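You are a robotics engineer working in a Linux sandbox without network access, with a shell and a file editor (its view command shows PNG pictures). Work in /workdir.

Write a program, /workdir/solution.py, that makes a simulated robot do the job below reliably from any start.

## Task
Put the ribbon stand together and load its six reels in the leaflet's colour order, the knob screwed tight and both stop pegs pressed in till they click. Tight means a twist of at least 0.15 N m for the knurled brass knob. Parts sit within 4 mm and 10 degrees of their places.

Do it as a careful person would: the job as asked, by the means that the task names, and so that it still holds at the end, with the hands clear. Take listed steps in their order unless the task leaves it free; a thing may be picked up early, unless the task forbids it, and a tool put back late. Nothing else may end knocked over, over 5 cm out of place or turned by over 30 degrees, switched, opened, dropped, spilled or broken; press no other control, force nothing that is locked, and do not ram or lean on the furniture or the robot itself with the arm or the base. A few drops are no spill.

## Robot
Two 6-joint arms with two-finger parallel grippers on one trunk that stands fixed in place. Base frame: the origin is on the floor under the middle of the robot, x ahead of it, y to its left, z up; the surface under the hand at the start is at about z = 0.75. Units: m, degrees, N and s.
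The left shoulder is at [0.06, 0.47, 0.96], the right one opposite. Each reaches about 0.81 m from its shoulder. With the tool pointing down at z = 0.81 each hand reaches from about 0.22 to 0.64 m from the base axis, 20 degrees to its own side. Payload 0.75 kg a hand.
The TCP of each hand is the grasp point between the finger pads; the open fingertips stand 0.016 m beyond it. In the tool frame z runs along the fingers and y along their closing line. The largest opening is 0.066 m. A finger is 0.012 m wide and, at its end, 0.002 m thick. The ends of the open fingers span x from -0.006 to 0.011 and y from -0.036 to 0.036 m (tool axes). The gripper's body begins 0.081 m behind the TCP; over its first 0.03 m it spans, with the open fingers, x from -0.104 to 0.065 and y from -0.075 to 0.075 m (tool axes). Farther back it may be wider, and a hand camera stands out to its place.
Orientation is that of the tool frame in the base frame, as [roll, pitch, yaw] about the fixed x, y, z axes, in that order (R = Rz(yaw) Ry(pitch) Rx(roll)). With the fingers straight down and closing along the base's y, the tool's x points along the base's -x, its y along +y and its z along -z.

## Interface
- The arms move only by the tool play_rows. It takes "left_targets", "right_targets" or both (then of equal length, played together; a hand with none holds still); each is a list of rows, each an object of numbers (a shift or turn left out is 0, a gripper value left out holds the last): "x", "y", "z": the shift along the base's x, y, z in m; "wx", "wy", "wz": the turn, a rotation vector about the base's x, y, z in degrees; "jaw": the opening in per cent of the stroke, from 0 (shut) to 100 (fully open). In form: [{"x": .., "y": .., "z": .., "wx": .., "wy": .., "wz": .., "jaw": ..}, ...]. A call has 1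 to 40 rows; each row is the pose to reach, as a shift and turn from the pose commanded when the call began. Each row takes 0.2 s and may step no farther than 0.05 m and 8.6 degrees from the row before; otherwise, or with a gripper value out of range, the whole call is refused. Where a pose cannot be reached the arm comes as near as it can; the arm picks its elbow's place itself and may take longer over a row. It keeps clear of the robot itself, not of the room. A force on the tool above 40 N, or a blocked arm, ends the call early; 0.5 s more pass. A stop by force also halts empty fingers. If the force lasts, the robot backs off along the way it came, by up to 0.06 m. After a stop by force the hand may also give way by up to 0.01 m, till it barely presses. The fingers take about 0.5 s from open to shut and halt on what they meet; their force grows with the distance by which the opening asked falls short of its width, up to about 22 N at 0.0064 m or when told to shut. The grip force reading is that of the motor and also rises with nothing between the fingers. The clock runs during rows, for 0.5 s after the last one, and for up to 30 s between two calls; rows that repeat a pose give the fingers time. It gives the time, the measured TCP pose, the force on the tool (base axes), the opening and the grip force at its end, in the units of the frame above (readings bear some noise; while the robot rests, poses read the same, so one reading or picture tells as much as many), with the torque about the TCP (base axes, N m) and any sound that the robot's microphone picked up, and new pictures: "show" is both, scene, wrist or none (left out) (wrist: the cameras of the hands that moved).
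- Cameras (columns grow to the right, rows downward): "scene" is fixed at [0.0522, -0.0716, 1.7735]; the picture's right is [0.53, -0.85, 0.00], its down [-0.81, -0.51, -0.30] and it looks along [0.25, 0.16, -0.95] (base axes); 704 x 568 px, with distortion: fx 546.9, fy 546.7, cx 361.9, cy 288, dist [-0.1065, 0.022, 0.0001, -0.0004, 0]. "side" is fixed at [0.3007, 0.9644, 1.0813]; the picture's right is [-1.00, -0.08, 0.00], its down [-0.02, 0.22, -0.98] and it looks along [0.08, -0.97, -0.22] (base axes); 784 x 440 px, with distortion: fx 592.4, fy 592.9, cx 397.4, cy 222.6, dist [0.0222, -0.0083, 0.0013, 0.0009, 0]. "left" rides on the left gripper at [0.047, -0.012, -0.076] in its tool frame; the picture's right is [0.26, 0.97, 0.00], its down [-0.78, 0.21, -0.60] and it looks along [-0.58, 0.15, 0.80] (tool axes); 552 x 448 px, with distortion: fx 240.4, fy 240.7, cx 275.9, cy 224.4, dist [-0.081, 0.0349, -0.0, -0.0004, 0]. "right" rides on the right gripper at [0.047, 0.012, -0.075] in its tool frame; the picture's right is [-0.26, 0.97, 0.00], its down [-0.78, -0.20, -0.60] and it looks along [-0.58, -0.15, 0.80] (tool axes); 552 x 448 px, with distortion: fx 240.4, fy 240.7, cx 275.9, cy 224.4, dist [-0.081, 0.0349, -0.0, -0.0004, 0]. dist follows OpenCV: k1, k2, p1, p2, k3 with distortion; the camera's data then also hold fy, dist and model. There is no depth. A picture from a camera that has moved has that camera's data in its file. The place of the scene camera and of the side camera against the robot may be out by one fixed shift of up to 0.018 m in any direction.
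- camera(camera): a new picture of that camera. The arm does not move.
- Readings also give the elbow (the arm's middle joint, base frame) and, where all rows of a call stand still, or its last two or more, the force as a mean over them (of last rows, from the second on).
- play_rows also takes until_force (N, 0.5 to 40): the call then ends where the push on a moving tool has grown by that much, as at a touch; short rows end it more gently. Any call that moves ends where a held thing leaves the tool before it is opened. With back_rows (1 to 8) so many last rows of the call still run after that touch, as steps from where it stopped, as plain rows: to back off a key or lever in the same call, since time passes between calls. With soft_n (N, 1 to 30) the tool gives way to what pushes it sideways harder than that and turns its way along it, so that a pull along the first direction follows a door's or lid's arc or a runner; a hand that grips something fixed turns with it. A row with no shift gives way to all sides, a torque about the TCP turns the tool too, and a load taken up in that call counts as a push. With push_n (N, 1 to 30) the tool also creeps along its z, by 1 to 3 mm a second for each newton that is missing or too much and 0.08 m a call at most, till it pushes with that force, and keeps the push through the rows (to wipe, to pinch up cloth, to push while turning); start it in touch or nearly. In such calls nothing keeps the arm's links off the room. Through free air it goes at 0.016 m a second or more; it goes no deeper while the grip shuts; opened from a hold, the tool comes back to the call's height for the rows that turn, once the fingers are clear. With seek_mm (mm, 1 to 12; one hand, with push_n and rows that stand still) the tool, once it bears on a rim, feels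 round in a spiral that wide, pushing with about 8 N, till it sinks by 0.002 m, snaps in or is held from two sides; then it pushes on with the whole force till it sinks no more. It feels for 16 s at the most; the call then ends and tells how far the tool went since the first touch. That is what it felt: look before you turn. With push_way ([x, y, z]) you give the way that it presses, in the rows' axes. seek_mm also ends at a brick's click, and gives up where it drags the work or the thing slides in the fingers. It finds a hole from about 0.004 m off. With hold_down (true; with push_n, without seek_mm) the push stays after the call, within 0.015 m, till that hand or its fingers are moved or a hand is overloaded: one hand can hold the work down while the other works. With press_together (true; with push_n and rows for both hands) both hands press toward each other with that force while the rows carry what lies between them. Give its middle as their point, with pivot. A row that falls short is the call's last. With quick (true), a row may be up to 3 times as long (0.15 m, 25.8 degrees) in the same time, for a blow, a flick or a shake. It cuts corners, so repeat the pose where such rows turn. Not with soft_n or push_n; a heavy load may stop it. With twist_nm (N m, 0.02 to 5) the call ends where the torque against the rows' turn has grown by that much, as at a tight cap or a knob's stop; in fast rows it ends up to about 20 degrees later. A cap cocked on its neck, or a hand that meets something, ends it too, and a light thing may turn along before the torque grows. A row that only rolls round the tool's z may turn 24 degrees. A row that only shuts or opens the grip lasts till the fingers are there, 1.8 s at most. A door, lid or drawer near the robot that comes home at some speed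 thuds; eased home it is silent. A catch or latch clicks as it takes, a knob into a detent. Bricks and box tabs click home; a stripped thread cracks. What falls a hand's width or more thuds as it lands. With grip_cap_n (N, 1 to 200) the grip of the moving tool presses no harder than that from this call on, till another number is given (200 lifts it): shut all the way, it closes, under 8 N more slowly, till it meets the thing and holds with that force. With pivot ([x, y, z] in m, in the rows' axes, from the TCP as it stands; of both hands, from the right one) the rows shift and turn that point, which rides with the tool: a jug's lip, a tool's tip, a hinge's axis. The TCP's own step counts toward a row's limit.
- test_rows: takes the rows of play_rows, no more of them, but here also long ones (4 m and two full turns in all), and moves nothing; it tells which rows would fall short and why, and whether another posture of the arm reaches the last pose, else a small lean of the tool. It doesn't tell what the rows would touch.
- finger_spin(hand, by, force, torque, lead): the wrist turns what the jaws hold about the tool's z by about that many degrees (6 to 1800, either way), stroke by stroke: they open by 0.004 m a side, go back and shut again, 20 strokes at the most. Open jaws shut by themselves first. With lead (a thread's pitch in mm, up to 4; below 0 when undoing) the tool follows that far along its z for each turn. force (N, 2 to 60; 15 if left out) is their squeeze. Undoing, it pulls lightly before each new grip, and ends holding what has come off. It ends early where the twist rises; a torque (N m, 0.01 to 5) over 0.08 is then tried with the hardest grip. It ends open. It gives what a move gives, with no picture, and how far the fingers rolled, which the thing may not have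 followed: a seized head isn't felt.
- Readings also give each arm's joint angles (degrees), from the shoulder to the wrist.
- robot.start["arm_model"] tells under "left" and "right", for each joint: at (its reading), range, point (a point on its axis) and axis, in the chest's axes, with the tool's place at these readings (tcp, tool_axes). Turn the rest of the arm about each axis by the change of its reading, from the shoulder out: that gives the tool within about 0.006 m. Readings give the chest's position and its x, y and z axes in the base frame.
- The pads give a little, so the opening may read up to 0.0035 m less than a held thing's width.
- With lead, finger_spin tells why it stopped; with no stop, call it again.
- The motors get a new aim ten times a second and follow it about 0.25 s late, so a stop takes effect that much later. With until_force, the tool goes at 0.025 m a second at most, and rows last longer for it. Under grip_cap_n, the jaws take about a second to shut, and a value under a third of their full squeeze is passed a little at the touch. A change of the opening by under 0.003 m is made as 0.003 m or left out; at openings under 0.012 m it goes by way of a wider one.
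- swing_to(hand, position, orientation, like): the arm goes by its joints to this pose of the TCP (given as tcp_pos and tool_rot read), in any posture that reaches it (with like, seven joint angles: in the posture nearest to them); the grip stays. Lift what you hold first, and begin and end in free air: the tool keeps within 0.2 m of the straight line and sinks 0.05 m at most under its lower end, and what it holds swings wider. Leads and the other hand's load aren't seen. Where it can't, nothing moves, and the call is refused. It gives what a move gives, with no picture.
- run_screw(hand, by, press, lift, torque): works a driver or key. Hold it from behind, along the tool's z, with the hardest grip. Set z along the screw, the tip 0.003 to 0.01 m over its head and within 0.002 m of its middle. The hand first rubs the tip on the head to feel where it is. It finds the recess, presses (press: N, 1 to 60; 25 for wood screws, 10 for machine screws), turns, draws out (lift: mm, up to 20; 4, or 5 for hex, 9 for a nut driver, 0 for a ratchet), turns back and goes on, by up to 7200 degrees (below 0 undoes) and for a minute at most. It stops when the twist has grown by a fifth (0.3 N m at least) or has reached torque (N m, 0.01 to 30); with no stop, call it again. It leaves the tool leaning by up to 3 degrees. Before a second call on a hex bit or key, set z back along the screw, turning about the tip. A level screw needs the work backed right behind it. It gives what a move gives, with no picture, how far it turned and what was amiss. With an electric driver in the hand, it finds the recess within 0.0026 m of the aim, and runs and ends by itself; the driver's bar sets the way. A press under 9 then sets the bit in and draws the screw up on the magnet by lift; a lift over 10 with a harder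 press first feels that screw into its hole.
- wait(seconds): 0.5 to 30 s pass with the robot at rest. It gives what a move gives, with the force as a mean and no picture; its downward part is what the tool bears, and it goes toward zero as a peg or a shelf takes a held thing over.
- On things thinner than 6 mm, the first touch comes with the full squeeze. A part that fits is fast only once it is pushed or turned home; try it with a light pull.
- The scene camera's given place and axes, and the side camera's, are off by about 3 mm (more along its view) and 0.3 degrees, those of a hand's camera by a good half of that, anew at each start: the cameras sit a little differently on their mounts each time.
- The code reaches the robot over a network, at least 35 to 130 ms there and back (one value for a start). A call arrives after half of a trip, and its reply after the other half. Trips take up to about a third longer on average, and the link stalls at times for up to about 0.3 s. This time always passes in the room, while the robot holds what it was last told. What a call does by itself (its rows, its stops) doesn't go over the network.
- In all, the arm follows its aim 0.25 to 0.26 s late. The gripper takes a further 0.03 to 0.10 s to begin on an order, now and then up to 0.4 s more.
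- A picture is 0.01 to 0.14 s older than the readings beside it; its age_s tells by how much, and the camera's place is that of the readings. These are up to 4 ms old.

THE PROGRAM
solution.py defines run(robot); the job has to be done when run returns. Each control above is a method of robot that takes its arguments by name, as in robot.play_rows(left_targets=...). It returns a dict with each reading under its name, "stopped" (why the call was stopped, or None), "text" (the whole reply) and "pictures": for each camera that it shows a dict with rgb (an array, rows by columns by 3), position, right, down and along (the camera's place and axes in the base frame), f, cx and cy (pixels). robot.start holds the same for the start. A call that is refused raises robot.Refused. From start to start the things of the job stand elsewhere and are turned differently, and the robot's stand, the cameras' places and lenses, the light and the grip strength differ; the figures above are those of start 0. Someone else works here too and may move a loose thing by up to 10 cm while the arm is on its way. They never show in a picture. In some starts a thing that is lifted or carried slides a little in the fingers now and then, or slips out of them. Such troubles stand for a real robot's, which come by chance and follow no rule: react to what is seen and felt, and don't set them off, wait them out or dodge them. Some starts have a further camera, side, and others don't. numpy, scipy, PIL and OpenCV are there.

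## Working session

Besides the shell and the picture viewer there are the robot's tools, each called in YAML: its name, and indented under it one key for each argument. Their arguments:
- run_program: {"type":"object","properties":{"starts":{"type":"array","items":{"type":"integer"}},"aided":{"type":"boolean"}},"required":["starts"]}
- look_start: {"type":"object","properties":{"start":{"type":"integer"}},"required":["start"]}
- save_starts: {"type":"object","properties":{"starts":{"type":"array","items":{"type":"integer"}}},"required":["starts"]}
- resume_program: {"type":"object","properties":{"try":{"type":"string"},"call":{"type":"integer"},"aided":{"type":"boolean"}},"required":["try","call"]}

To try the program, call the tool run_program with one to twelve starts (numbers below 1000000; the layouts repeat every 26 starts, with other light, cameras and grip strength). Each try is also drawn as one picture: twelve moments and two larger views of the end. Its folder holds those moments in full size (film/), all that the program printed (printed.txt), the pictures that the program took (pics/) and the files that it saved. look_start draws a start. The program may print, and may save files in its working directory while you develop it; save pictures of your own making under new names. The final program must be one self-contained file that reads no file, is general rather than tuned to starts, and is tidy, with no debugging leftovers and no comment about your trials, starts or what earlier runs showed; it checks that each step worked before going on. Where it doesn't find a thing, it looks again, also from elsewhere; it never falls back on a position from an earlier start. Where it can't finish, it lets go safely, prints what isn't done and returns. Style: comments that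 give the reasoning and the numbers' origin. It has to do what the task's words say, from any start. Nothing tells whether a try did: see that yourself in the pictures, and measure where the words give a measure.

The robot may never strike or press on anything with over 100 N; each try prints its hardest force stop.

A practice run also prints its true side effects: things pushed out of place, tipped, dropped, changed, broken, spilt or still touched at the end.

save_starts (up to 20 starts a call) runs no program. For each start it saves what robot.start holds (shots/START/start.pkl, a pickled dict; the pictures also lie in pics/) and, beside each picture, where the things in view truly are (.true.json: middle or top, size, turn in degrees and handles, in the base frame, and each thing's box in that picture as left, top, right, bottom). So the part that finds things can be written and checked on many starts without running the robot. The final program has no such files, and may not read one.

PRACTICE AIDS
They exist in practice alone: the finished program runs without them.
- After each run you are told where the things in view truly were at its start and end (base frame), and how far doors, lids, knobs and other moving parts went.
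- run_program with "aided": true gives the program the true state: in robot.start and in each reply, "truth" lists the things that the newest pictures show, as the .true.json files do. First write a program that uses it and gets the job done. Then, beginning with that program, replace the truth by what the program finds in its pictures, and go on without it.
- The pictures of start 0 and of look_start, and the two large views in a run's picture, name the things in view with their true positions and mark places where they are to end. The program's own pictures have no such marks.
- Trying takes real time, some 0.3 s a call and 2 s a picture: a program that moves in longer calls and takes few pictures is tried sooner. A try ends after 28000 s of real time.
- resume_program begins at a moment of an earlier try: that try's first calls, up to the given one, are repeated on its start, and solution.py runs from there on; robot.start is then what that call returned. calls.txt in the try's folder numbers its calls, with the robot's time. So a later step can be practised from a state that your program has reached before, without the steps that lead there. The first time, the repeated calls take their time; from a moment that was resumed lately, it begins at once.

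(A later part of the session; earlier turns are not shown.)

```bash
cd /workdir; cat src/f_cell.py; sed -n 1,160p src/e_arm.py
```

```text
# ---------------------------------------------------------------------------
# The work cell: the link to the robot, and what is known of the things in it.
# ---------------------------------------------------------------------------
# Hand poses (for the left; x, y, z, turn, tilt, way of tilt) that show the table from all
# sides and turn every joint a good deal, so that their offsets can be told apart.
VIEWS = ((0.30, 0.30, 0.96, -25, 0, 0), (0.27, 0.08, 0.95, 0, 25, -30), (0.47, 0.18, 0.97, -165, 0, 0),
         (0.45, 0.28, 0.96, -100, 30, -90), (0.42, 0.20, 0.96, 90, 55, -90))

# One sighting of a point: its first guess on the table, its height, and where a camera has it in its own axes.
Landmark = namedtuple("Landmark", "key place height arm picture seen")


class Moved(Trouble):
    """A part was seen, but not where it was expected."""


class Cell:
    def __init__(self, robot):
        self.robot = robot
        self.arms = [Arm(self, hand, robot.start) for hand in SIDE]
        self.stand, self.bar = Thing("stand", STAND, "walnut"), Thing("cross bar", BAR, "beech")
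        self.knob, self.block = Thing("knob", KNOB, "brass"), Thing("spare block", BLOCK, "beech")
        self.reels = {colour: Thing(f"{colour} reel", REEL, colour) for colour in RIBBONS}
        self.pegs = [Thing("stop peg", PEG, "walnut") for _ in range(2)]
        # Large and telling things come first; each that is found is ruled out for the next.
        self.parts = [self.stand, *self.reels.values(), self.bar, self.block, self.knob, *self.pegs]
        self.leaflet, self.platform = Thing("leaflet", LEAFLET), Thing("platform", PLATFORM, place=np.eye(4))
        self.order = None
        self.clicks = 0
        self.scene_error = np.eye(4)
        # The cells of the table, and how far each lies from anything but bare table and from unknown things.
        self.top = np.ones(CELLS.shape[:2], bool)
        self.bare = np.zeros(CELLS.shape[:2])
        self.clutter = np.ones(CELLS.shape[:2])

    def call(self, control, **arguments):
        try:
            reply = getattr(self.robot, control)(**arguments)
        except self.robot.Refused as refusal:
            raise Refusal(f"{control} was refused: {refusal}") from None
        self.clicks += any(line.startswith("heard") and "snap" in line for line in reply["text"].splitlines())
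        if "left_tcp_pos" in reply:
            for arm in self.arms:
                arm.read(reply)
        return reply

    def known(self, *but):
        """The things whose place is known, but for those named."""
        return [thing for thing in (self.platform, self.leaflet, *self.parts)
                if thing.known and not any(thing is other for other in but)]

    def held(self, arm):
        return next((part for part in self.parts if part.carrier is arm), None)

    def obstacles(self, *but, also=()):
        """All known things but those named and those that a hand carries."""
        return Obstacles([thing for thing in (*self.known(*but), *also) if not any(map(thing.rides, self.arms))],
                         self.clutter)

    def loose(self):
        """The parts that lie on the table and are still to go on the stand."""
        return [part for part in self.known(self.stand) if part.kind.opening and part.carrier is None]

    def travel(self, arm, q, jaw=None):
        load = [np.column_stack([moved_balls(inv(arm.pose) @ part.pose, part.shape.balls), part.shape.balls[:, 3]])
                for part in self.parts if part.rides(arm)]
        arm.travel(q, self.obstacles(), np.vstack(load + [np.zeros((0, 4))]), jaw)

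    def park(self, arm):
        if np.abs(arm.q - PARKED).max() > 5.0:
            self.travel(arm, PARKED)

    def move(self, arm, T, jaw=None):
        """Send a hand to a pose in free air. Only one arm works at a time, so they never meet."""
        for other in self.arms:
            if other is not arm:
                self.park(other)
        q = arm.posture(T)
        if q is None:
            raise Trouble(f"the {arm.hand} arm can't reach its goal")
        self.travel(arm, q, jaw)

    # -- Looking from afar --------------------------------------------------
    def scene_picture(self):
        for arm in self.arms:
            self.park(arm)
        picture = Picture(self.call("camera", camera="scene")["pictures"]["scene"])
        picture.place = picture.place @ self.scene_error
        picture.table = table_colour([picture])
        return picture

    def tour(self, arm, lift=0.0):
        """Pictures from the five views, each raised till the hand has 4 cm of room."""
        side = SIDE[arm.hand]
        for x, y, z, turn, tilt, way in VIEWS:
            T = pose(rot(np.cross(heading(side * way), UP) * tilt) @ tool_turn(side * turn), (x, side * y, z + lift))
            for _ in range(6):
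                if self.obstacles(self.platform).clearance(*arm.balls(arm.margins(T)[0], STROKE)).min() < 0.04:
                    T = shifted(T, 0.01 * UP)
            if arm.posture(T) is not None:
                self.move(arm, T, None if self.held(arm) else STROKE)
                yield arm.look()

    def find(self, picture, part):
        """Look for a part all over the table, in the way that it lay before and then in all others."""
        def look(region, level):
            rests = [part.rest], [rest for rest in part.kind.rests if rest is not part.rest]
            found = (search(picture, part, self.known(part), some, region, level=level) for some in rests)
            return next(filter(None, found), None)

        fits = [look(self.top, 0.0)]
        if part.fallen and self.stand.known:
            fit = look(STAND.shape.distance(apply(inv(self.stand.pose), CELLS + 0.01 * UP)) < 0.001, PLATE_TOP)
            # The plate's own edges can pass for half of a part.
            fits.append(fit if fit and fit.share > 0.7 else None)
        fit = max(filter(None, fits), key=lambda fit: fit.merit, default=None)
        if fit:
            before, same = part.local, fit.rest is part.rest
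            part.rest, part.missing = fit.rest, False
            part.put(part.levelled(fit.pose))
            # Reels may hide the stand's label, and a part on its side looks alike both ways; the smaller turn holds.
            alike = self.bar.rides(part) or same and part.rest.roll
            if alike and abs(wrap(part.yaw() - bearing(before[:3, :3] @ part.rest.pose[0, :3]))) > 90:
                part.put(turned(part.pose, rot_z(180)))
        return bool(fit)

    def survey(self, picture=None):
        """Bring the places of all parts up to date, and map the free table; gives the reels seen on the bar."""
        picture = picture or self.scene_picture()
        self.top = table_top(picture)
        if self.order is None:
            self.order, self.leaflet.local = read_leaflet(picture) or (None, None)
        loose = [part for part in self.parts if part.carrier is None]
        for part in loose:
            if part.known:
                fit = fit_thing(picture, part, [part.pose], ON_TABLE, 0.0, self.known(part))
                part.missing = (fit.share < 0.6 or gap(fit.pose, part.pose)[0] > 0.008
                                or colour_match(picture, part, fit.pose) < 0.15)
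        for part in loose:
            if not part.known:
                self.find(picture, part)
        self.map_table(picture)
        return self.measure_reels(picture)

    def measure_reels(self, picture):
        """The reels' own edges stay out of the stand's fit, or an error in their places would keep itself up."""
        stand, reels, seen = self.stand, [reel for reel in self.reels.values() if reel.firm], []
        if reels and stand.known:
            fit = fit_thing(picture, stand, [stand.pose], ON_TABLE, 0.0, self.known(stand), but=reels)
            for reel in reels:
                x = ribbon_place(picture, fit.pose @ self.bar.local, reel)
                if x is not None:
                    reel.local[0, 3] = x
                    seen.append(reel)
        return seen

    def map_table(self, picture):
        lit, bare = bare_cells(picture)
        parts = [part for part in self.known(self.platform, self.leaflet) if not any(map(part.rides, self.arms))]
        # The parts stand on bare table; 8 mm round them belong to their blurred edges.
        bare = (bare & self.top) | ndimage.binary_dilation(covered(picture, parts), iterations=4)
        self.bare = GRID * ndimage.distance_transform_edt(ndimage.binary_closing(bare, iterations=2))
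        clutter = ndimage.binary_opening(lit & ~bare, iterations=3)
        self.clutter = GRID * ndimage.distance_transform_edt(~clutter)

    def require(self, *parts):
        """Make sure that the parts and the leaflet are found; the hands look where the scene camera can't."""
        def wanting():
            return [thing for thing in (self.leaflet, *parts) if not thing.known]

        for arm in self.arms:
            for picture in self.tour(arm) if wanting() and arm.table is not None else ():
                if self.order is None:
                    self.order, self.leaflet.local = read_leaflet(picture) or (None, None)
                for part in parts:
                    if not part.known:
                        self.find(picture, part)
                if not wanting():
                    break
        if wanting():
            raise Trouble(f"the {wanting()[0].name} is not to be seen")

    # -- The joints' offsets ------------------------------------------------
    def calibrate(self):
        """Find each joint's offset, each hand camera's seat and the scene camera's error.

        All three cameras look at the same parts; the errors are those that make them agree.
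        """
        scene = self.scene_picture()
        self.survey(scene)
        views = []
        for arm in self.arms:
            pictures = list(self.tour(arm))
            if not arm.find_mount(pictures):
                raise Trouble(f"the {arm.hand} camera does not make out its fingers")
            arm.table = table_colour(pictures)
            views += [(arm, picture) for picture in pictures]
        given = scene.place @ inv(self.scene_error)
        for rough in (True, False):
            marks = self.landmarks(scene, None, False)
            for arm, picture in views:
                marks += self.landmarks(arm.place(picture), arm, rough)
            misses = self.adjust(marks, given)
            scene.place = given @ self.scene_error
            for part in self.parts:
                part.missing = True
            self.survey(scene)
        for arm in self.arms:
            agreeing = {id(mark.picture) for mark, miss in zip(marks, misses) if mark.arm is arm and miss < 2.5}
            if len(agreeing) < 3:
                raise Trouble(f"the {arm.hand} camera does not agree with the others")

    def landmarks(self, picture, arm, rough):
        """Where the picture shows the reels' middles and two points each of the bar and the stand."""
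        marks = []
        for part in (self.stand, self.bar, *self.reels.values()):
            if not part.known:
                continue
            if rough:
                near = np.linalg.norm((CELLS - part.pose[:3, 3])[..., :2], axis=-1) < 0.09
                fit = search(picture, part, self.known(part), [part.rest], near, rough=True)
            else:
                fit = fit_thing(picture, part, [part.pose], ON_TABLE * (2, 2, 1, 1, 1, 3), 0.01, self.known(part))
            if fit and fit.share > 0.7 and fit.amount > (25 if part.kind is REEL else 60):
                way = np.sign(fit.pose[:3, 0] @ part.pose[:3, 0])
                for x in (0.0,) if part.kind is REEL else (-0.07, 0.07):
                    marks.append(Landmark((part.name, x), apply(part.pose, (x, 0, 0))[:2], part.rest.pose[2, 3],
                                          arm, picture, apply(fit.X, (way * x, 0, 0))))
        return marks

    def adjust(self, marks, given):
        """Solve for the errors and the landmarks' places together; gives each sighting's miss in its own scatter."""
        keys = list(dict.fromkeys(mark.key for mark in marks))
        places = np.array([next(mark.place for mark in marks if mark.key == key) for key in keys])
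        # Joints read up to 6 degrees out; the scene camera sits 0.3 degrees and up to 2 cm off.
        scatter = np.concatenate([np.full(12, 3.0), np.radians(np.full(3, 0.3)), np.full(3, 0.012)])

        def misses(values):
            rows = []
            for mark in marks:
                if mark.arm is None:
                    camera = twist(given, values[12:18])
                else:
                    offset = values[:12].reshape(2, 6)[self.arms.index(mark.arm)]
                    camera = forward(mark.arm.hand, mark.picture.q + offset)[0] @ mark.arm.mount
                point = np.append(values[18:].reshape(-1, 2)[keys.index(mark.key)], TABLE + mark.height)
                miss = frame(mark.seen, (1, 0, 0)).T @ ((point - camera[:3, 3]) @ camera[:3, :3] - mark.seen)
                # Across its ray a sighting is good to 2 mm; along it, it rests on the apparent size.
                rows.append(miss / (0.002, 0.002, 0.002 + 6 * norm(mark.seen) ** 2 / mark.picture.f))
            return np.array(rows)

        def residuals(values, weights):
            return np.concatenate([(misses(values) * weights[:, None]).ravel(), values[:18] / scatter])

        values = np.concatenate([arm.offset for arm in self.arms] + [np.zeros(6), places.ravel()])
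        weights = np.ones(len(marks))
        # Wrong sightings lose their weight step by step.
        for leeway in (8.0, 4.0, 2.5, 2.5):
            values = least_squares(residuals, values, args=(weights,), x_scale="jac", max_nfev=8).x
            sizes = np.linalg.norm(misses(values), axis=1)
            weights = 1 / (1 + (sizes / leeway) ** 2)
        for arm, offset in zip(self.arms, values[:12].reshape(2, 6)):
            arm.offset = offset
        self.scene_error = twist(np.eye(4), values[12:18])
        return sizes

    # -- Looking closely ----------------------------------------------------
    def watch(self, picture, part, reach, pivot=(0, 0, 0)):
        """Take a loose part's place from a close picture, seeking it as far as `reach`; a plan bears half of that."""
        before = part.pose
        # From afar a peg is a few pixels, and shadows mislead about which way it points.
        turns = part.rest.turns if part.kind is PEG and reach > 0.01 else (0,)
        guesses, others = [turned(before, rot_z(turn)) for turn in turns], self.known(part)
        if part.kind is STAND:
            # Free to tilt from the start, the tall stand could settle with its top one edge aside.
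            level = fit_thing(picture, part, guesses, ON_TABLE * (0.1, 0.1, 1, 1, 1, 1), reach, others)
            fit = fit_thing(picture, part, [level.pose], ON_TABLE, 0.0, others)
        else:
            fit = fit_thing(picture, part, guesses, ON_TABLE, reach, others)
        if reach > 0.01 and len(part.kind.rests) > 1:
            self.check_rest(picture, part, fit)
        # In the hand's own shadow colours mislead; clear edges at the very place are proof enough.
        sure = part.kind is STAND or fit.share > 0.65 and gap(fit.pose, before)[0] < 0.006
        if fit.share > part.kind.share and (sure or colour_match(picture, part, fit.pose) > 0.1):
            part.put(part.levelled(fit.pose, pivot))
            distance = norm(apply(part.pose, pivot) - apply(before, pivot))
            if distance < reach / 2 + 0.004 and gap(part.pose, before)[1] < 25.0:
                return
        else:
            part.missing = True
        raise Moved(f"the {part.name} is not where it was")

    def check_rest(self, picture, part, fit):
        """A part may have fallen on another face than the fit has it; its outline tells, and its hole."""
        def merit(rest, fit):
            return fit.share * (shows_hole(picture, fit.pose[:3, 3] + rest.pose[2, 3] * UP) in (rest.holed, None))

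        present, site = part.rest, part.pose @ inv(part.rest.pose)
        best = max(merit(present, fit) + 0.15, part.kind.share)
        for rest in part.kind.rests if best < 0.95 else ():
            guesses = site @ pose(rot_z(vec(*rest.turns))) @ rest.pose
            other = fit_thing(picture, part, guesses, ON_TABLE, 0.02, self.known(part))
            if rest is not present and merit(rest, other) > best:
                best, part.rest = merit(rest, other), rest
                part.put(part.levelled(other.pose))
        if part.rest is not present:
            raise Moved(f"the {part.name} lies on another face")

    def check_grip(self, arm, part=None):
        part = part or self.held(arm)
        if not part.kind.widths[0] < arm.width < part.kind.widths[1]:
            if part.carrier is arm:
                part.lose()
            raise Trouble(f"the {part.name} is not in the fingers")

    def measure_hold(self, arm, picture):
        """Find how the part lies in the fingers, since it may slide; tells whether the picture shows it."""
        self.check_grip(arm)
        part = self.held(arm)
        others, axes = self.known(part), arm.pose[:3, :3]
        if part.kind is PEG:
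            # The margin round the fingers would hide most of a peg. Its pin is a mirror and its head
            # looks alike at any tilt, so the tilt stays as it was when the peg lay on the table.
            unmasked, spread = picture.showing(picture.rgb), IN_HAND * (0.05, 0.02, 0.05, 1, 0.5, 1)
            near, far = (fit_thing(unmasked, part, [part.pose], spread, reach, others, axes) for reach in (0.0, 0.004))
            # The bar's hole can pass for the pin, so only a clearly better fit shows a slide.
            fit = far if far.share > near.share + 0.15 else near
            fit.pose[:3, :3] = part.pose[:3, :3]
        else:
            fit = fit_thing(picture, part, [part.pose], IN_HAND, 0.0, others, axes)
            if fit.share <= part.kind.share:
                guesses = [turned(part.pose, rot(axes[:, 1] * turn)) for turn in (0, -15, 15)]
                fit = fit_thing(picture, part, guesses, 3 * IN_HAND, 0.006, others, axes)
        if fit.share > part.kind.share:
            part.put(fit.pose, arm)
        return fit.share > part.kind.share


# ---------------------------------------------------------------------------
# Keeping clear: the arm as balls among the things' shapes.
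# ---------------------------------------------------------------------------
class Trouble(Exception):
    """A step did not work; the caller may look again and retry."""


class Refusal(Trouble):
    """The robot would not take a call; nothing has moved."""


class Obstacles:
    """Things to keep clear of, and a map of how far each cell of the table lies from unknown clutter."""

    def __init__(self, things, clutter):
        self.bodies, self.clutter = [(thing.shape, thing.pose) for thing in things], clutter

    def clearance(self, centres, radii):
        """The room round each ball, counted up to 5 cm."""
        points, radii = centres.reshape(-1, 3), np.broadcast_to(radii, centres.shape[:-1]).ravel()
        room = np.full(len(points), 0.05)
        for shape, T in self.bodies:
            near = np.flatnonzero(np.linalg.norm(points - T[:3, 3], axis=1) < shape.size + 0.05 + radii)
            room[near] = np.minimum(room[near], shape.distance(apply(inv(T), points[near])) - radii[near])
        return room.reshape(centres.shape[:-1])

    def crowding(self, centres, radii):
        """How deep each ball is in the clutter, if that is 5 cm high."""
        above = np.maximum(centres[..., 2] - TABLE - 0.05, 0)
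        return np.maximum(radii + 0.005 - np.hypot(self.clutter[cell_of(centres)], above), 0)


# The robot's own platform juts out 2 cm above the table's near edge.
PLATFORM_EDGE = 0.181
PLATFORM = Kind(Shape().box((-0.2, -0.6, 0.77), (PLATFORM_EDGE, 0.6, 0.836), "steel", edges=False))

FINGER_BALLS = np.array([(0.004, 0.002, 0.012, 0.004), (0.004, 0.003, 0.003, 0.007), (0.003, 0.006, -0.011, 0.011),
                         (0.009, 0.012, -0.028, 0.011), (-0.006, 0.012, -0.028, 0.011),
                         (0.016, 0.014, -0.052, 0.017), (-0.008, 0.014, -0.052, 0.017), (0.0, 0.014, -0.072, 0.02)])


def gripper_balls(hand, width):
    """Fingers, rail, body, wrist, the small camera (+x) and the big bracket (-x), in tool axes."""
    fingers = [np.column_stack([on_finger(FINGER_BALLS[:, :3], sign, width), FINGER_BALLS[:, 3]]) for sign in (-1, 1)]
    lens = -0.012 * SIDE[hand]
    body = [(0.0, y, -0.098, 0.021) for y in (-0.057, -0.028, 0.0, 0.028, 0.057)] + [
        (-0.005, -0.02, -0.125, 0.033), (-0.005, 0.02, -0.125, 0.033), (-0.005, 0, -0.16, 0.036), (0, 0, -0.2, 0.045),
        (0.052, lens, -0.082, 0.015), (0.033, lens, -0.088, 0.009), (-0.045, 0, -0.135, 0.018),
        (-0.087, -0.009, -0.116, 0.02), (-0.087, 0.009, -0.116, 0.02), (-0.07, 0, -0.135, 0.024)]
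    return np.vstack(fingers + [body])


def moved_balls(T, balls):
    """The centres of balls carried by one pose or many."""
    return balls[:, :3] @ np.swapaxes(T[..., :3, :3], -1, -2) + T[..., None, :3, 3]


# ---------------------------------------------------------------------------
# One arm. Its joints read true but for a fixed offset each, which the pictures reveal;
# all poses here are true ones.
# ---------------------------------------------------------------------------
STROKE = 0.066
GRIP = vec(0.004, 0.0, 0.012)     # the middle of the pads' ends, in tool axes
FOREARM_BALLS = np.array([(0.15, 0.047), (0.3, 0.04), (0.5, 0.025), (0.7, 0.03), (1.0, 0.045)])  # share, radius
STIFFNESS = vec(160, 223, 365, 60, 130, 60)     # N m a radian: the force readings against each joint's lag
OVER_ALL = TABLE + 0.165        # the loaded stand is 15 cm high
PARKED = vec(-20, -15, 100, 0, 85, 0)     # swung out to its own side, out of the scene camera's view of the parts


class Arm:
    def __init__(self, cell, hand, start):
        self.cell, self.hand = cell, hand
        self.offset = np.zeros(6)
        self.table = None       # the table's colour in this hand's camera
        self.way_out = None     # the pose in free air that the hand can go straight back to from its work
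        self.read(start)
        # `aim` is the posture last commanded; `bias` is how far the dead bands' edges lie off their usual place.
        self.bias = np.zeros((2, 6))
        self.aim = self.q + self.band(self.q).mean(0)
        self.given_mount = inv(forward(hand, self.q)[0]) @ Picture(start["pictures"][hand]).place
        self.mount = self.given_mount

    def read(self, reply):
        self.width = reply[self.hand + "_grip_width"]
        self.torque = np.array(reply[self.hand + "_wrist_torque"], float)
        self.q = np.delete(np.array(reply[self.hand + "_joint angles"], float), 2)
        turn = Rotation.from_euler("xyz", reply[self.hand + "_tool_rot"], degrees=True).as_matrix()
        # The angles read to 0.1 degree (1 mm at the hand), the pose to 0.1 mm: take the angles from it.
        q = inverse(self.hand, pose(turn, reply[self.hand + "_tcp_pos"]))
        if np.abs(q - self.q).max() < 3.0:
            self.q = q

    def tool(self, q=None):
        return forward(self.hand, (self.q if q is None else q) + self.offset)[0]

    @property
    def pose(self):
        return self.tool()

    def margins(self, T):
        """The readings at which the tool is at T, and how far each lies inside its range.

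        Under 15 degrees of wrist bend the robot might flip the wrist; a nearly straight elbow
        (at 11 degrees) can't be steered outward.
        """
        q = wrap(inverse(self.hand, T) - self.offset)
        low = np.maximum(JOINT_LOW, (-180, -180, 18 - self.offset[2], -180, 11, -180))
        return q, np.minimum(q - low, JOINT_HIGH - q)

    def posture(self, T, margin=2.0):
        q, margins = self.margins(T)
        return q if margins.min() > margin else None

    def balls(self, q, width, load=np.zeros((0, 4))):
        """Centres and radii: the fingers first, then the gripper, its load and the forearm."""
        T, elbow, wrist = forward(self.hand, q + self.offset)
        hand = np.vstack([gripper_balls(self.hand, width), load])
        forearm = wrist[..., None, :] + FOREARM_BALLS[:, :1] * (elbow - wrist)[..., None, :]
        return np.concatenate([moved_balls(T, hand), forearm], -2), np.concatenate([hand[:, 3], FOREARM_BALLS[:, 1]])

    def off_platform(self, q, width):
        """The room to the platform as the robot reckons it: without the offsets, and 6 mm short of it."""
        centres, radii = self.balls(q - self.offset, width)
        return (PLATFORM.shape.distance(centres) - radii).min(-1) - 0.006

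    def strain(self, runs, width, obstacles):
        """How awkward each run of tool poses is, from 0 up; infinite where it can't be done.

        A joint within 25 degrees of its end costs up to 2, and so does a gap of under 15 mm.
        """
        q, margins = self.margins(runs)
        # The last 10 degrees of the elbow give only 5 mm of reach; they are kept for corrections.
        margins = margins.min(-2) - (0, 0, 10, 0, 3, 0)
        cost = 2 * (np.maximum(1 - margins / 25, 0) ** 2).sum(-1)
        cost += 0.3 * ((q[..., 3::2] / (120, 180)) ** 2).sum(-1).max(-1)
        cost[(margins.min(-1) < 4) | (np.ptp(q, axis=-2).max(-1) > 90)] = np.inf
        able = np.isfinite(cost)
        centres, radii = self.balls(q[able], width)
        over_table = (centres[..., 2] - radii - TABLE)[..., 2 * len(FINGER_BALLS):]
        room = np.minimum(obstacles.clearance(centres, radii).min((1, 2)), over_table.min((1, 2)))
        room = np.minimum(room, self.off_platform(q[able], width).min(1))
        cost[able] += np.where(room > 0.001, 2 * np.maximum(1 - room / 0.015, 0) ** 2, np.inf)
        cost[able] += 300 * obstacles.crowding(centres, radii).max((1, 2))
        return cost

    def band(self, q):
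        """Command minus reading (degrees) at which each joint starts to turn down and up.

        The joints are springs with dry friction. At the shoulder, sag and friction grow
        with how far out the elbow and the wrist are. The figures are the joints' measured lags.
        """
        _, elbow, wrist = forward(self.hand, q)
        out_elbow, out_wrist = (norm((p - shoulder(self.hand))[:2]) for p in (elbow, wrist))
        return self.bias + np.array([(-0.14, -0.4 - 4.7 * out_wrist, -0.78, -0.18, -0.28, -0.2),
                                     (0.14, 0.15 - 2.4 * out_elbow, 0.18, 0.22, 0.20, 0.22)])

    def aims(self, postures):
        """The commands that lead the joints through these postures, each dead band taken up."""
        q, slack, commands = self.q.copy(), self.aim - self.q, []
        for goal in postures:
```

```bash
cd /workdir; ls dev exp; cat exp/debug.py; cat dev/prep.py; cat dev/lg.sh
```

```text
dev:
a_e3.py
a_e3b.py
a_e4.py
a_tmp.py
an_grp.py
an_k.py
an_knob.py
an_lift.py
an_lift2.py
an_lift3.py
an_pegraw.py
an_reel.py
an_stand.py
an_stiff.py
an_z.py
build.sh
c_fing.py
c_parts.py
c_stand.py
crops.py
data.py
dbg1.py
dbg2.py
dry.py
dry_slide.py
dry_state.py
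ed.py
ends.sh
holes.py
knoblog.py
layouts.py
lg.sh
lib.py
lq.sh
mont.py
peglog.sh
pegsight.py
pics.py
prep.py
shots.py
show.py
slips.py
st.sh
sub.py
t_c.py
t_cal.py
t_end.py
t_f.py
t_f2.py
t_hold.py
t_hole.py
t_insp.py
t_insp2.py
t_insp3.py
t_kin.py
t_leaf.py
t_leaf2.py
t_m.py
t_m2.py
t_p.py
t_plat.py
t_scene.py
t_stand.py
t_tilt.py
t_tilt2.py
t_tone.py
t_top.py

exp:
common.py
debug.py
e1.py
e10.py
e11.py
e12.py
e13.py
e14.py
e15.py
e16.py
e17.py
e18.py
e19.py
e2.py
e20.py
e3.py
e4.py
e5.py
e6.py
e7.py
e8.py
e9.py
k1.py
k2.py
k3.py
k4.py
k5.py
k6.py
k7.py
k8.py
lab.py
p1.py
p2.py
p3.py
p4.py
p5.py
proud.py
s1.py
slip.py


# ======================= development only: logging, overlays, resume =======================
import pickle, os, sys, time, traceback
np.set_printoptions(precision=1, suppress=True, linewidth=200)
class D:
    n = 0; t = 0.0; k = 0; truth = []; job = None; pics = {}; log = None; last = None
def log(*a):
    D.log.write(f"{D.n:4d} {D.t:6.1f} " + " ".join(str(x) for x in a) + "\n"); D.log.flush()
_print = print
def print(*a):
    _print(f"[{D.n}]", *a); log("!!!", *a)
def true_of(name):
    key = {"stand": "stand base", "knob": "knurled", "spare block": "peg block"}.get(name, name.replace(" reel", " ribbon reel"))
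    return [t for t in D.truth if key in t["name"] and "yaw" in t]
def true_rel(name):
    s = true_of("stand"); out = []
    for t in true_of(name):
        if name == "stand" or not s: out.append(f"{t['centre']} y{t['yaw']:.0f} t{t['tilt']}")
        else:
            S = pose(rot_z(s[0]["yaw"]), (*s[0]["centre"][:2], TABLE)); out.append(f"{apply(inv(S), t['centre'])*1000} y{wrap(t['yaw']-s[0]['yaw']):.0f} t{t['tilt']}")
    return " ".join(out)
_call = Cell.call
def call(self, control, **kw):
    try: r = _call(self, control, **kw)
    except Refusal as e:
        log("REFUSED", str(e)[:200]); raise
    D.n += 1; D.t = r.get("t", D.t); D.last = r if "left_ft_force" in r else D.last
    if r.get("pictures") and r.get("truth"): D.truth = r["truth"]
    extra = [l[:160] for l in r["text"].split("\n") if not l.startswith(("t:", "left_", "right_", "chest", "stops so far", "left joints", "right joints", "taken", "truth"))]
    if extra and control != "camera": log("  >>", control, extra)
    return r
Cell.call = call
_pic_init = Picture.__init__
def pic_init(self, data):
    _pic_init(self, data); self.no = D.n; self.raw = {k: v for k, v in data.items() if k != "rgb"}
Picture.__init__ = pic_init
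_fit_thing = fit_thing
def fit_thing(picture, thing, guesses, spread, reach, others, axes=np.eye(3), tries=3, but=()):
    fit = _fit_thing(picture, thing, guesses, spread, reach, others, axes, tries, but)
    who = sys._getframe(1).f_code.co_name
    if who not in ("search", "landmarks", "survey") or (who == "survey" and fit.share < 0.6):
        G = guesses[0]
        log(f"    fit {who} {thing.name} pic {picture.no} share {fit.share:.2f} n {fit.amount:.0f} off", (fit.pose - G)[:3, 3] * 1000, rotvec(fit.pose[:3, :3] @ G[:3, :3].T))
        pickle.dump((picture.no, who, thing.name, D.job.cell.parts.index(thing), picture.raw, picture.place, np.packbits(picture.hidden), list(guesses), spread, reach, axes, fit.pose,
                     [(D.job.cell.parts.index(o) if o in D.job.cell.parts else -1, o.pose, o.rides(thing) * (1 + o.firm)) for o in others], thing.pose), D.fits)
        D.fits.flush()
        if picture.no not in D.pics:
            D.pics[picture.no] = 1; cv2.imwrite(f"ov/{picture.no:04d}.png", picture.rgb.astype(np.uint8)[:, :, ::-1])
    return fit
def wrap_method(cls, name, before=None, after=None):
    old = getattr(cls, name)
    def new(self, *a, **k):
        if before: before(self, *a, **k)
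        n = D.n; r = old(self, *a, **k)
        if after: after(self, r, D.n - n, *a, **k)
        return r
    setattr(cls, name, new)
def desc(g):
    T = g.site @ inv(g.hold.part); return f"{g.arm.hand} tilt {angle_between(T[:3,2],-UP):.0f} cost {g.cost:.1f} at {g.site[:3,3]*1000} final {g.hold.final}"
def rel(cell, part): 
    r = inv(cell.stand.pose) @ part.pose; return f"{r[:3,3]*1000} z{r[:3,2]*57.3} x{r[:3,0]*57.3}"
def force(a): return np.array(D.last.get(a.hand + "_ft_force", [0, 0, 0]))
wrap_method(Arm, "settle", after=lambda s, r, n, T, tip=GRIP, *a, **k: log("  settle", r, n, (apply(s.pose, tip) - apply(T, tip)) * 1000, f"{gap(s.pose,T)[1]:.1f}", "q", s.q))
wrap_method(Arm, "roll", after=lambda s, r, n, *a, **k: log("  roll", f"q6 {s.q[5]:.0f} lag {s.aim[5]-s.q[5]:.1f} tq", s.torque[2], "F", force(s), "w", s.width, s.pose[:3, 3] * 1000))
wrap_method(Arm, "travel", after=lambda s, r, n, goal, *a, **k: log("  travel", s.hand, n, "miss", (s.pose - s.tool(goal))[:3, 3] * 1000, "q", s.q))
wrap_method(Arm, "set_jaw", after=lambda s, r, n, *a, **k: log("  jaw", a, s.width))
def played(s, r, n, *a, **k):
    if k.get("push_way"):
        p = D.job.cell.held(s); log("  push", k["push_n"], s.pose[:3, 3] * 1000, "F", force(s), "tip", apply(inv(D.job.cell.bar.pose) @ p.pose, PEG_TIP) * 1000 - (0, 0, 6) if p else "")
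    if k.get("twist_nm"): log("  wind", k.get("push_n"), f"q6 {s.q[5]:.0f} tq", s.torque[2], "F", force(s), "w", s.width, apply(s.pose, KNOB_HOLD[:3, 3]) * 1000, f"h {D.job.cell.knob.local[2,3]*1000:.1f}")
wrap_method(Arm, "play", after=played)
def regripped(s, r, n, a):
    t = true_of("stand"); log("  regrip", f"stand {s.cell.stand.pose[:3,3]*1000} {s.cell.stand.yaw():.1f}", "knob in tool", (inv(a.pose) @ s.cell.knob.pose)[:3, 3] * 1000, "TRUE", true_rel("knob"), true_rel("stand"))
wrap_method(Job, "regrip", after=regripped)
wrap_method(Handler, "pick", before=lambda s, p, g: log("PICK", p.name, desc(g)),
            after=lambda s, r, n, p, g: log("  held", p.name, g.arm.width, (p.local - g.hold.part)[:3, 3] * 1000, rotvec(p.local[:3, :3] @ g.hold.part[:3, :3].T)))
wrap_method(Handler, "roll_over", before=lambda s, p, g: log("ROLL", p.name, p.kind.rests.index(p.rest), desc(g)))
wrap_method(Cell, "check_rest", before=lambda c, pic, p, fit: log("    rest", p.kind.rests.index(p.rest), "TRUE", true_rel(p.name)))
wrap_method(Handler, "slide_stand", before=lambda s, g, site: log("SLIDE", desc(g), "steps", len(site), "to", site[-1, :3, 3] * 1000, f"{bearing(site[-1,:3,0]):.0f} from {s.cell.stand.yaw():.0f}"),
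            after=lambda s, r, n, g, site: log("  slid", s.cell.stand.pose[:3, 3] * 1000, f"{s.cell.stand.yaw():.0f}"))
wrap_method(Handler, "put_down", before=lambda s, a, site: log("PUT", s.cell.held(a).name, site[:3, 3] * 1000, f"{bearing(site[:3,0]):.0f}"))
def sighted(s, r, n, a, *x):
    p = s.cell.held(a)
    if p: log("  sight", p.name, rel(s.cell, p), "TRUE", true_rel(p.name))
wrap_method(Job, "sight", after=lambda s, r, n, a, *x: sys._getframe(2).f_code.co_name != "sight_end" and sighted(s, r, n, a))
wrap_method(Job, "sight_end", after=sighted)
wrap_method(Job, "seen_on_stand", after=lambda s, r, n, pic, p, *a: log("  on stand", p.name, r[:3, 3] * 1000, f"yaw {bearing(r[:3,0]):.1f}", "TRUE", true_rel(p.name)))
def tip_at(s, tip):
    if s.cell.knob.firm: return (apply(inv(s.cell.bar.pose) @ s.pose, tip) * 1000 - (0, 0, 6))
    return apply(inv(s.cell.stand.pose) @ s.pose, tip) * 1000 - (0, 0, 141)
def true_peg(s):
    if not (D.truth and D.peg_truth): return ""
    D.truth = s.cell.robot.camera(camera=s.hand)["truth"]; D.n += 1
    return "TRUE " + true_rel("stop peg") + " bar " + true_rel("cross bar")
D.peg_truth = False
wrap_method(Arm, "feel", after=lambda s, r, n, T, tip, d, *w: log("  felt", r, tip_at(s, tip), "F", force(s), true_peg(s)))
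wrap_method(Arm, "press", after=lambda s, r, n, tip, f, q=None: log("  pressed", f, tip_at(s, tip), "F", force(s), "tq", s.torque[2], f"w {s.width*1000:.1f}", s.cell.clicks))
wrap_method(Job, "press_home", after=lambda s, r, n, a, *x: log("  home", r, true_peg(a)))
def surveyed(c, r, n, *a):
    bad = []
    for p in c.parts:
        ts = true_of(p.name)
        if p.carrier is None and not p.known: bad.append(p.name + " unknown")
        elif p.carrier is None and ts:
            d = min(norm((p.pose[:3, 3] - t["centre"])[:2]) for t in ts)
            if d > 0.012: bad.append(f"{p.name} off {d*1000:.0f}")
    log("survey", bad)
wrap_method(Cell, "survey", after=surveyed)
wrap_method(Cell, "find", after=lambda c, r, n, pic, p: log("    find", p.name, r, p.pose[:3, 3] * 1000 if r else "", p.kind.rests.index(p.rest), "pic", pic.no))
wrap_method(Cell, "calibrate", after=lambda c, r, n: log("calibrated", [a.offset for a in c.arms], [(a.mount - a.given_mount)[:3, 3] * 1000 for a in c.arms], c.order))
def dump(job, steps):
    c = job.cell; who = lambda t: None if t.carrier is None else t.carrier.hand if isinstance(t.carrier, Arm) else c.parts.index(t.carrier)
    pickle.dump(dict(arms=[{k: getattr(a, k) for k in ("offset", "table", "bias", "aim", "given_mount", "mount", "way_out", "q", "width")} for a in c.arms],
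                     parts=[(t.local, who(t), t.kind.rests.index(t.rest), t.missing, t.firm) for t in c.parts], leaflet=c.leaflet.local,
                     cell={k: getattr(c, k) for k in ("order", "scene_error")}, maps=(c.bare.astype(np.float16), c.clutter.astype(np.float16)), left=len(steps)), open(f"ov/state_{D.n:04d}.pkl", "wb"))
def restore(job, st):
    c = job.cell
    for a, d in zip(c.arms, st["arms"]): a.__dict__.update(d)
    for t, (local, who, rest, missing, *firm) in zip(c.parts, st["parts"]):
        t.local, t.rest, t.missing, t.firm = local, t.kind.rests[rest], missing, any(firm)
        t.carrier = None if who is None else c.arms[list(SIDE).index(who)] if isinstance(who, str) else c.parts[who]
    c.leaflet.local = st["leaflet"]; c.__dict__.update(st["cell"]); c.bare, c.clutter = (m.astype(float) for m in st["maps"])
wrap_method(Job, "do", before=lambda s, steps: (log("=== STEP", steps[0].name, f"cpu {time.process_time():.0f}"), dump(s, steps)))
_job_init = Job.__init__
def job_init(self, cell):
    _job_init(self, cell); D.job = self
Job.__init__ = job_init
_run = run
def run(robot):
    os.makedirs("ov", exist_ok=True); D.log = open("log.txt", "w"); D.fits = open("ov/fits.pkl", "wb"); D.truth = robot.start.get("truth", [])
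    try:
        if robot.start.get("t", 1) == 0: return _run(robot)
        st = pickle.load(open("/workdir/v/state.pkl", "rb")); D.n = st["call"] + 3
        robot.start = robot.wait(seconds=0.5); robot.start["pictures"] = {h: robot.camera(camera=h)["pictures"][h] for h in SIDE}
        job = Job(Cell(robot)); restore(job, st); steps = job.steps()[-st["left"]:]
        for _ in range(st.get("count", 99)):
            if steps: job.attempt(steps[0].name, partial(job.do, steps), st.get("tries", 7)); steps.pop(0)
    except Exception:
        log(traceback.format_exc()); _print(traceback.format_exc()[-600:])
    finally:
        if robot.start.get("truth"):
            D.truth = robot.camera(camera="scene")["truth"]
            with suppress(Exception):
                b = true_of("cross bar")[0]; B = pose(rot_z(true_of("stand")[0]["yaw"]), b["centre"]); B = pose(rot_z(b["yaw"] + 180 * (abs(wrap(b["yaw"] - bearing(B[:3, 0]))) > 90)), b["centre"])
                log("END", [round(apply(inv(B), true_of(c + " reel")[0]["centre"])[0] * 1000, 1) for c in D.job.cell.order], [apply(inv(B), p["centre"]) * 1000 for p in true_of("stop peg")], true_rel("knob"), true_rel("cross bar"))
        _print(f"calls {D.n} t {D.t:.0f} cpu {time.process_time():.0f}")
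wrap_method(Job, "slide_reel", before=lambda s, r, x: print("slide", r.name, f"{x*1000:.1f}", vec(*[s.cell.reels[c].local[0, 3] * 1000 for c in s.cell.order])))
import pickle,sys
run,call=sys.argv[1],int(sys.argv[2]); st=pickle.load(open(f'/workdir/runs/{run}/ov/state_{call:04d}.pkl','rb')); st['call']=call
for a in sys.argv[3:]: k,v=a.split('='); st[k]=int(v)
pickle.dump(st,open('/workdir/v/state.pkl','wb')); print('left',st['left'])
#!/bin/bash
# lg.sh RUN_START FROM TO [width]
awk -v a=$2 -v b=$3 '$1>=a && $1<=b' /workdir/runs/${1/_/_start}/log.txt | sed -E 's/^ *([0-9]+) +[0-9.]+ +/\1 /; s/; the commanded pose is now the measured one//; s/ +/ /g; s/\[ /[/g; s/ \]/]/g' | cut -c1-${4:-170}
```

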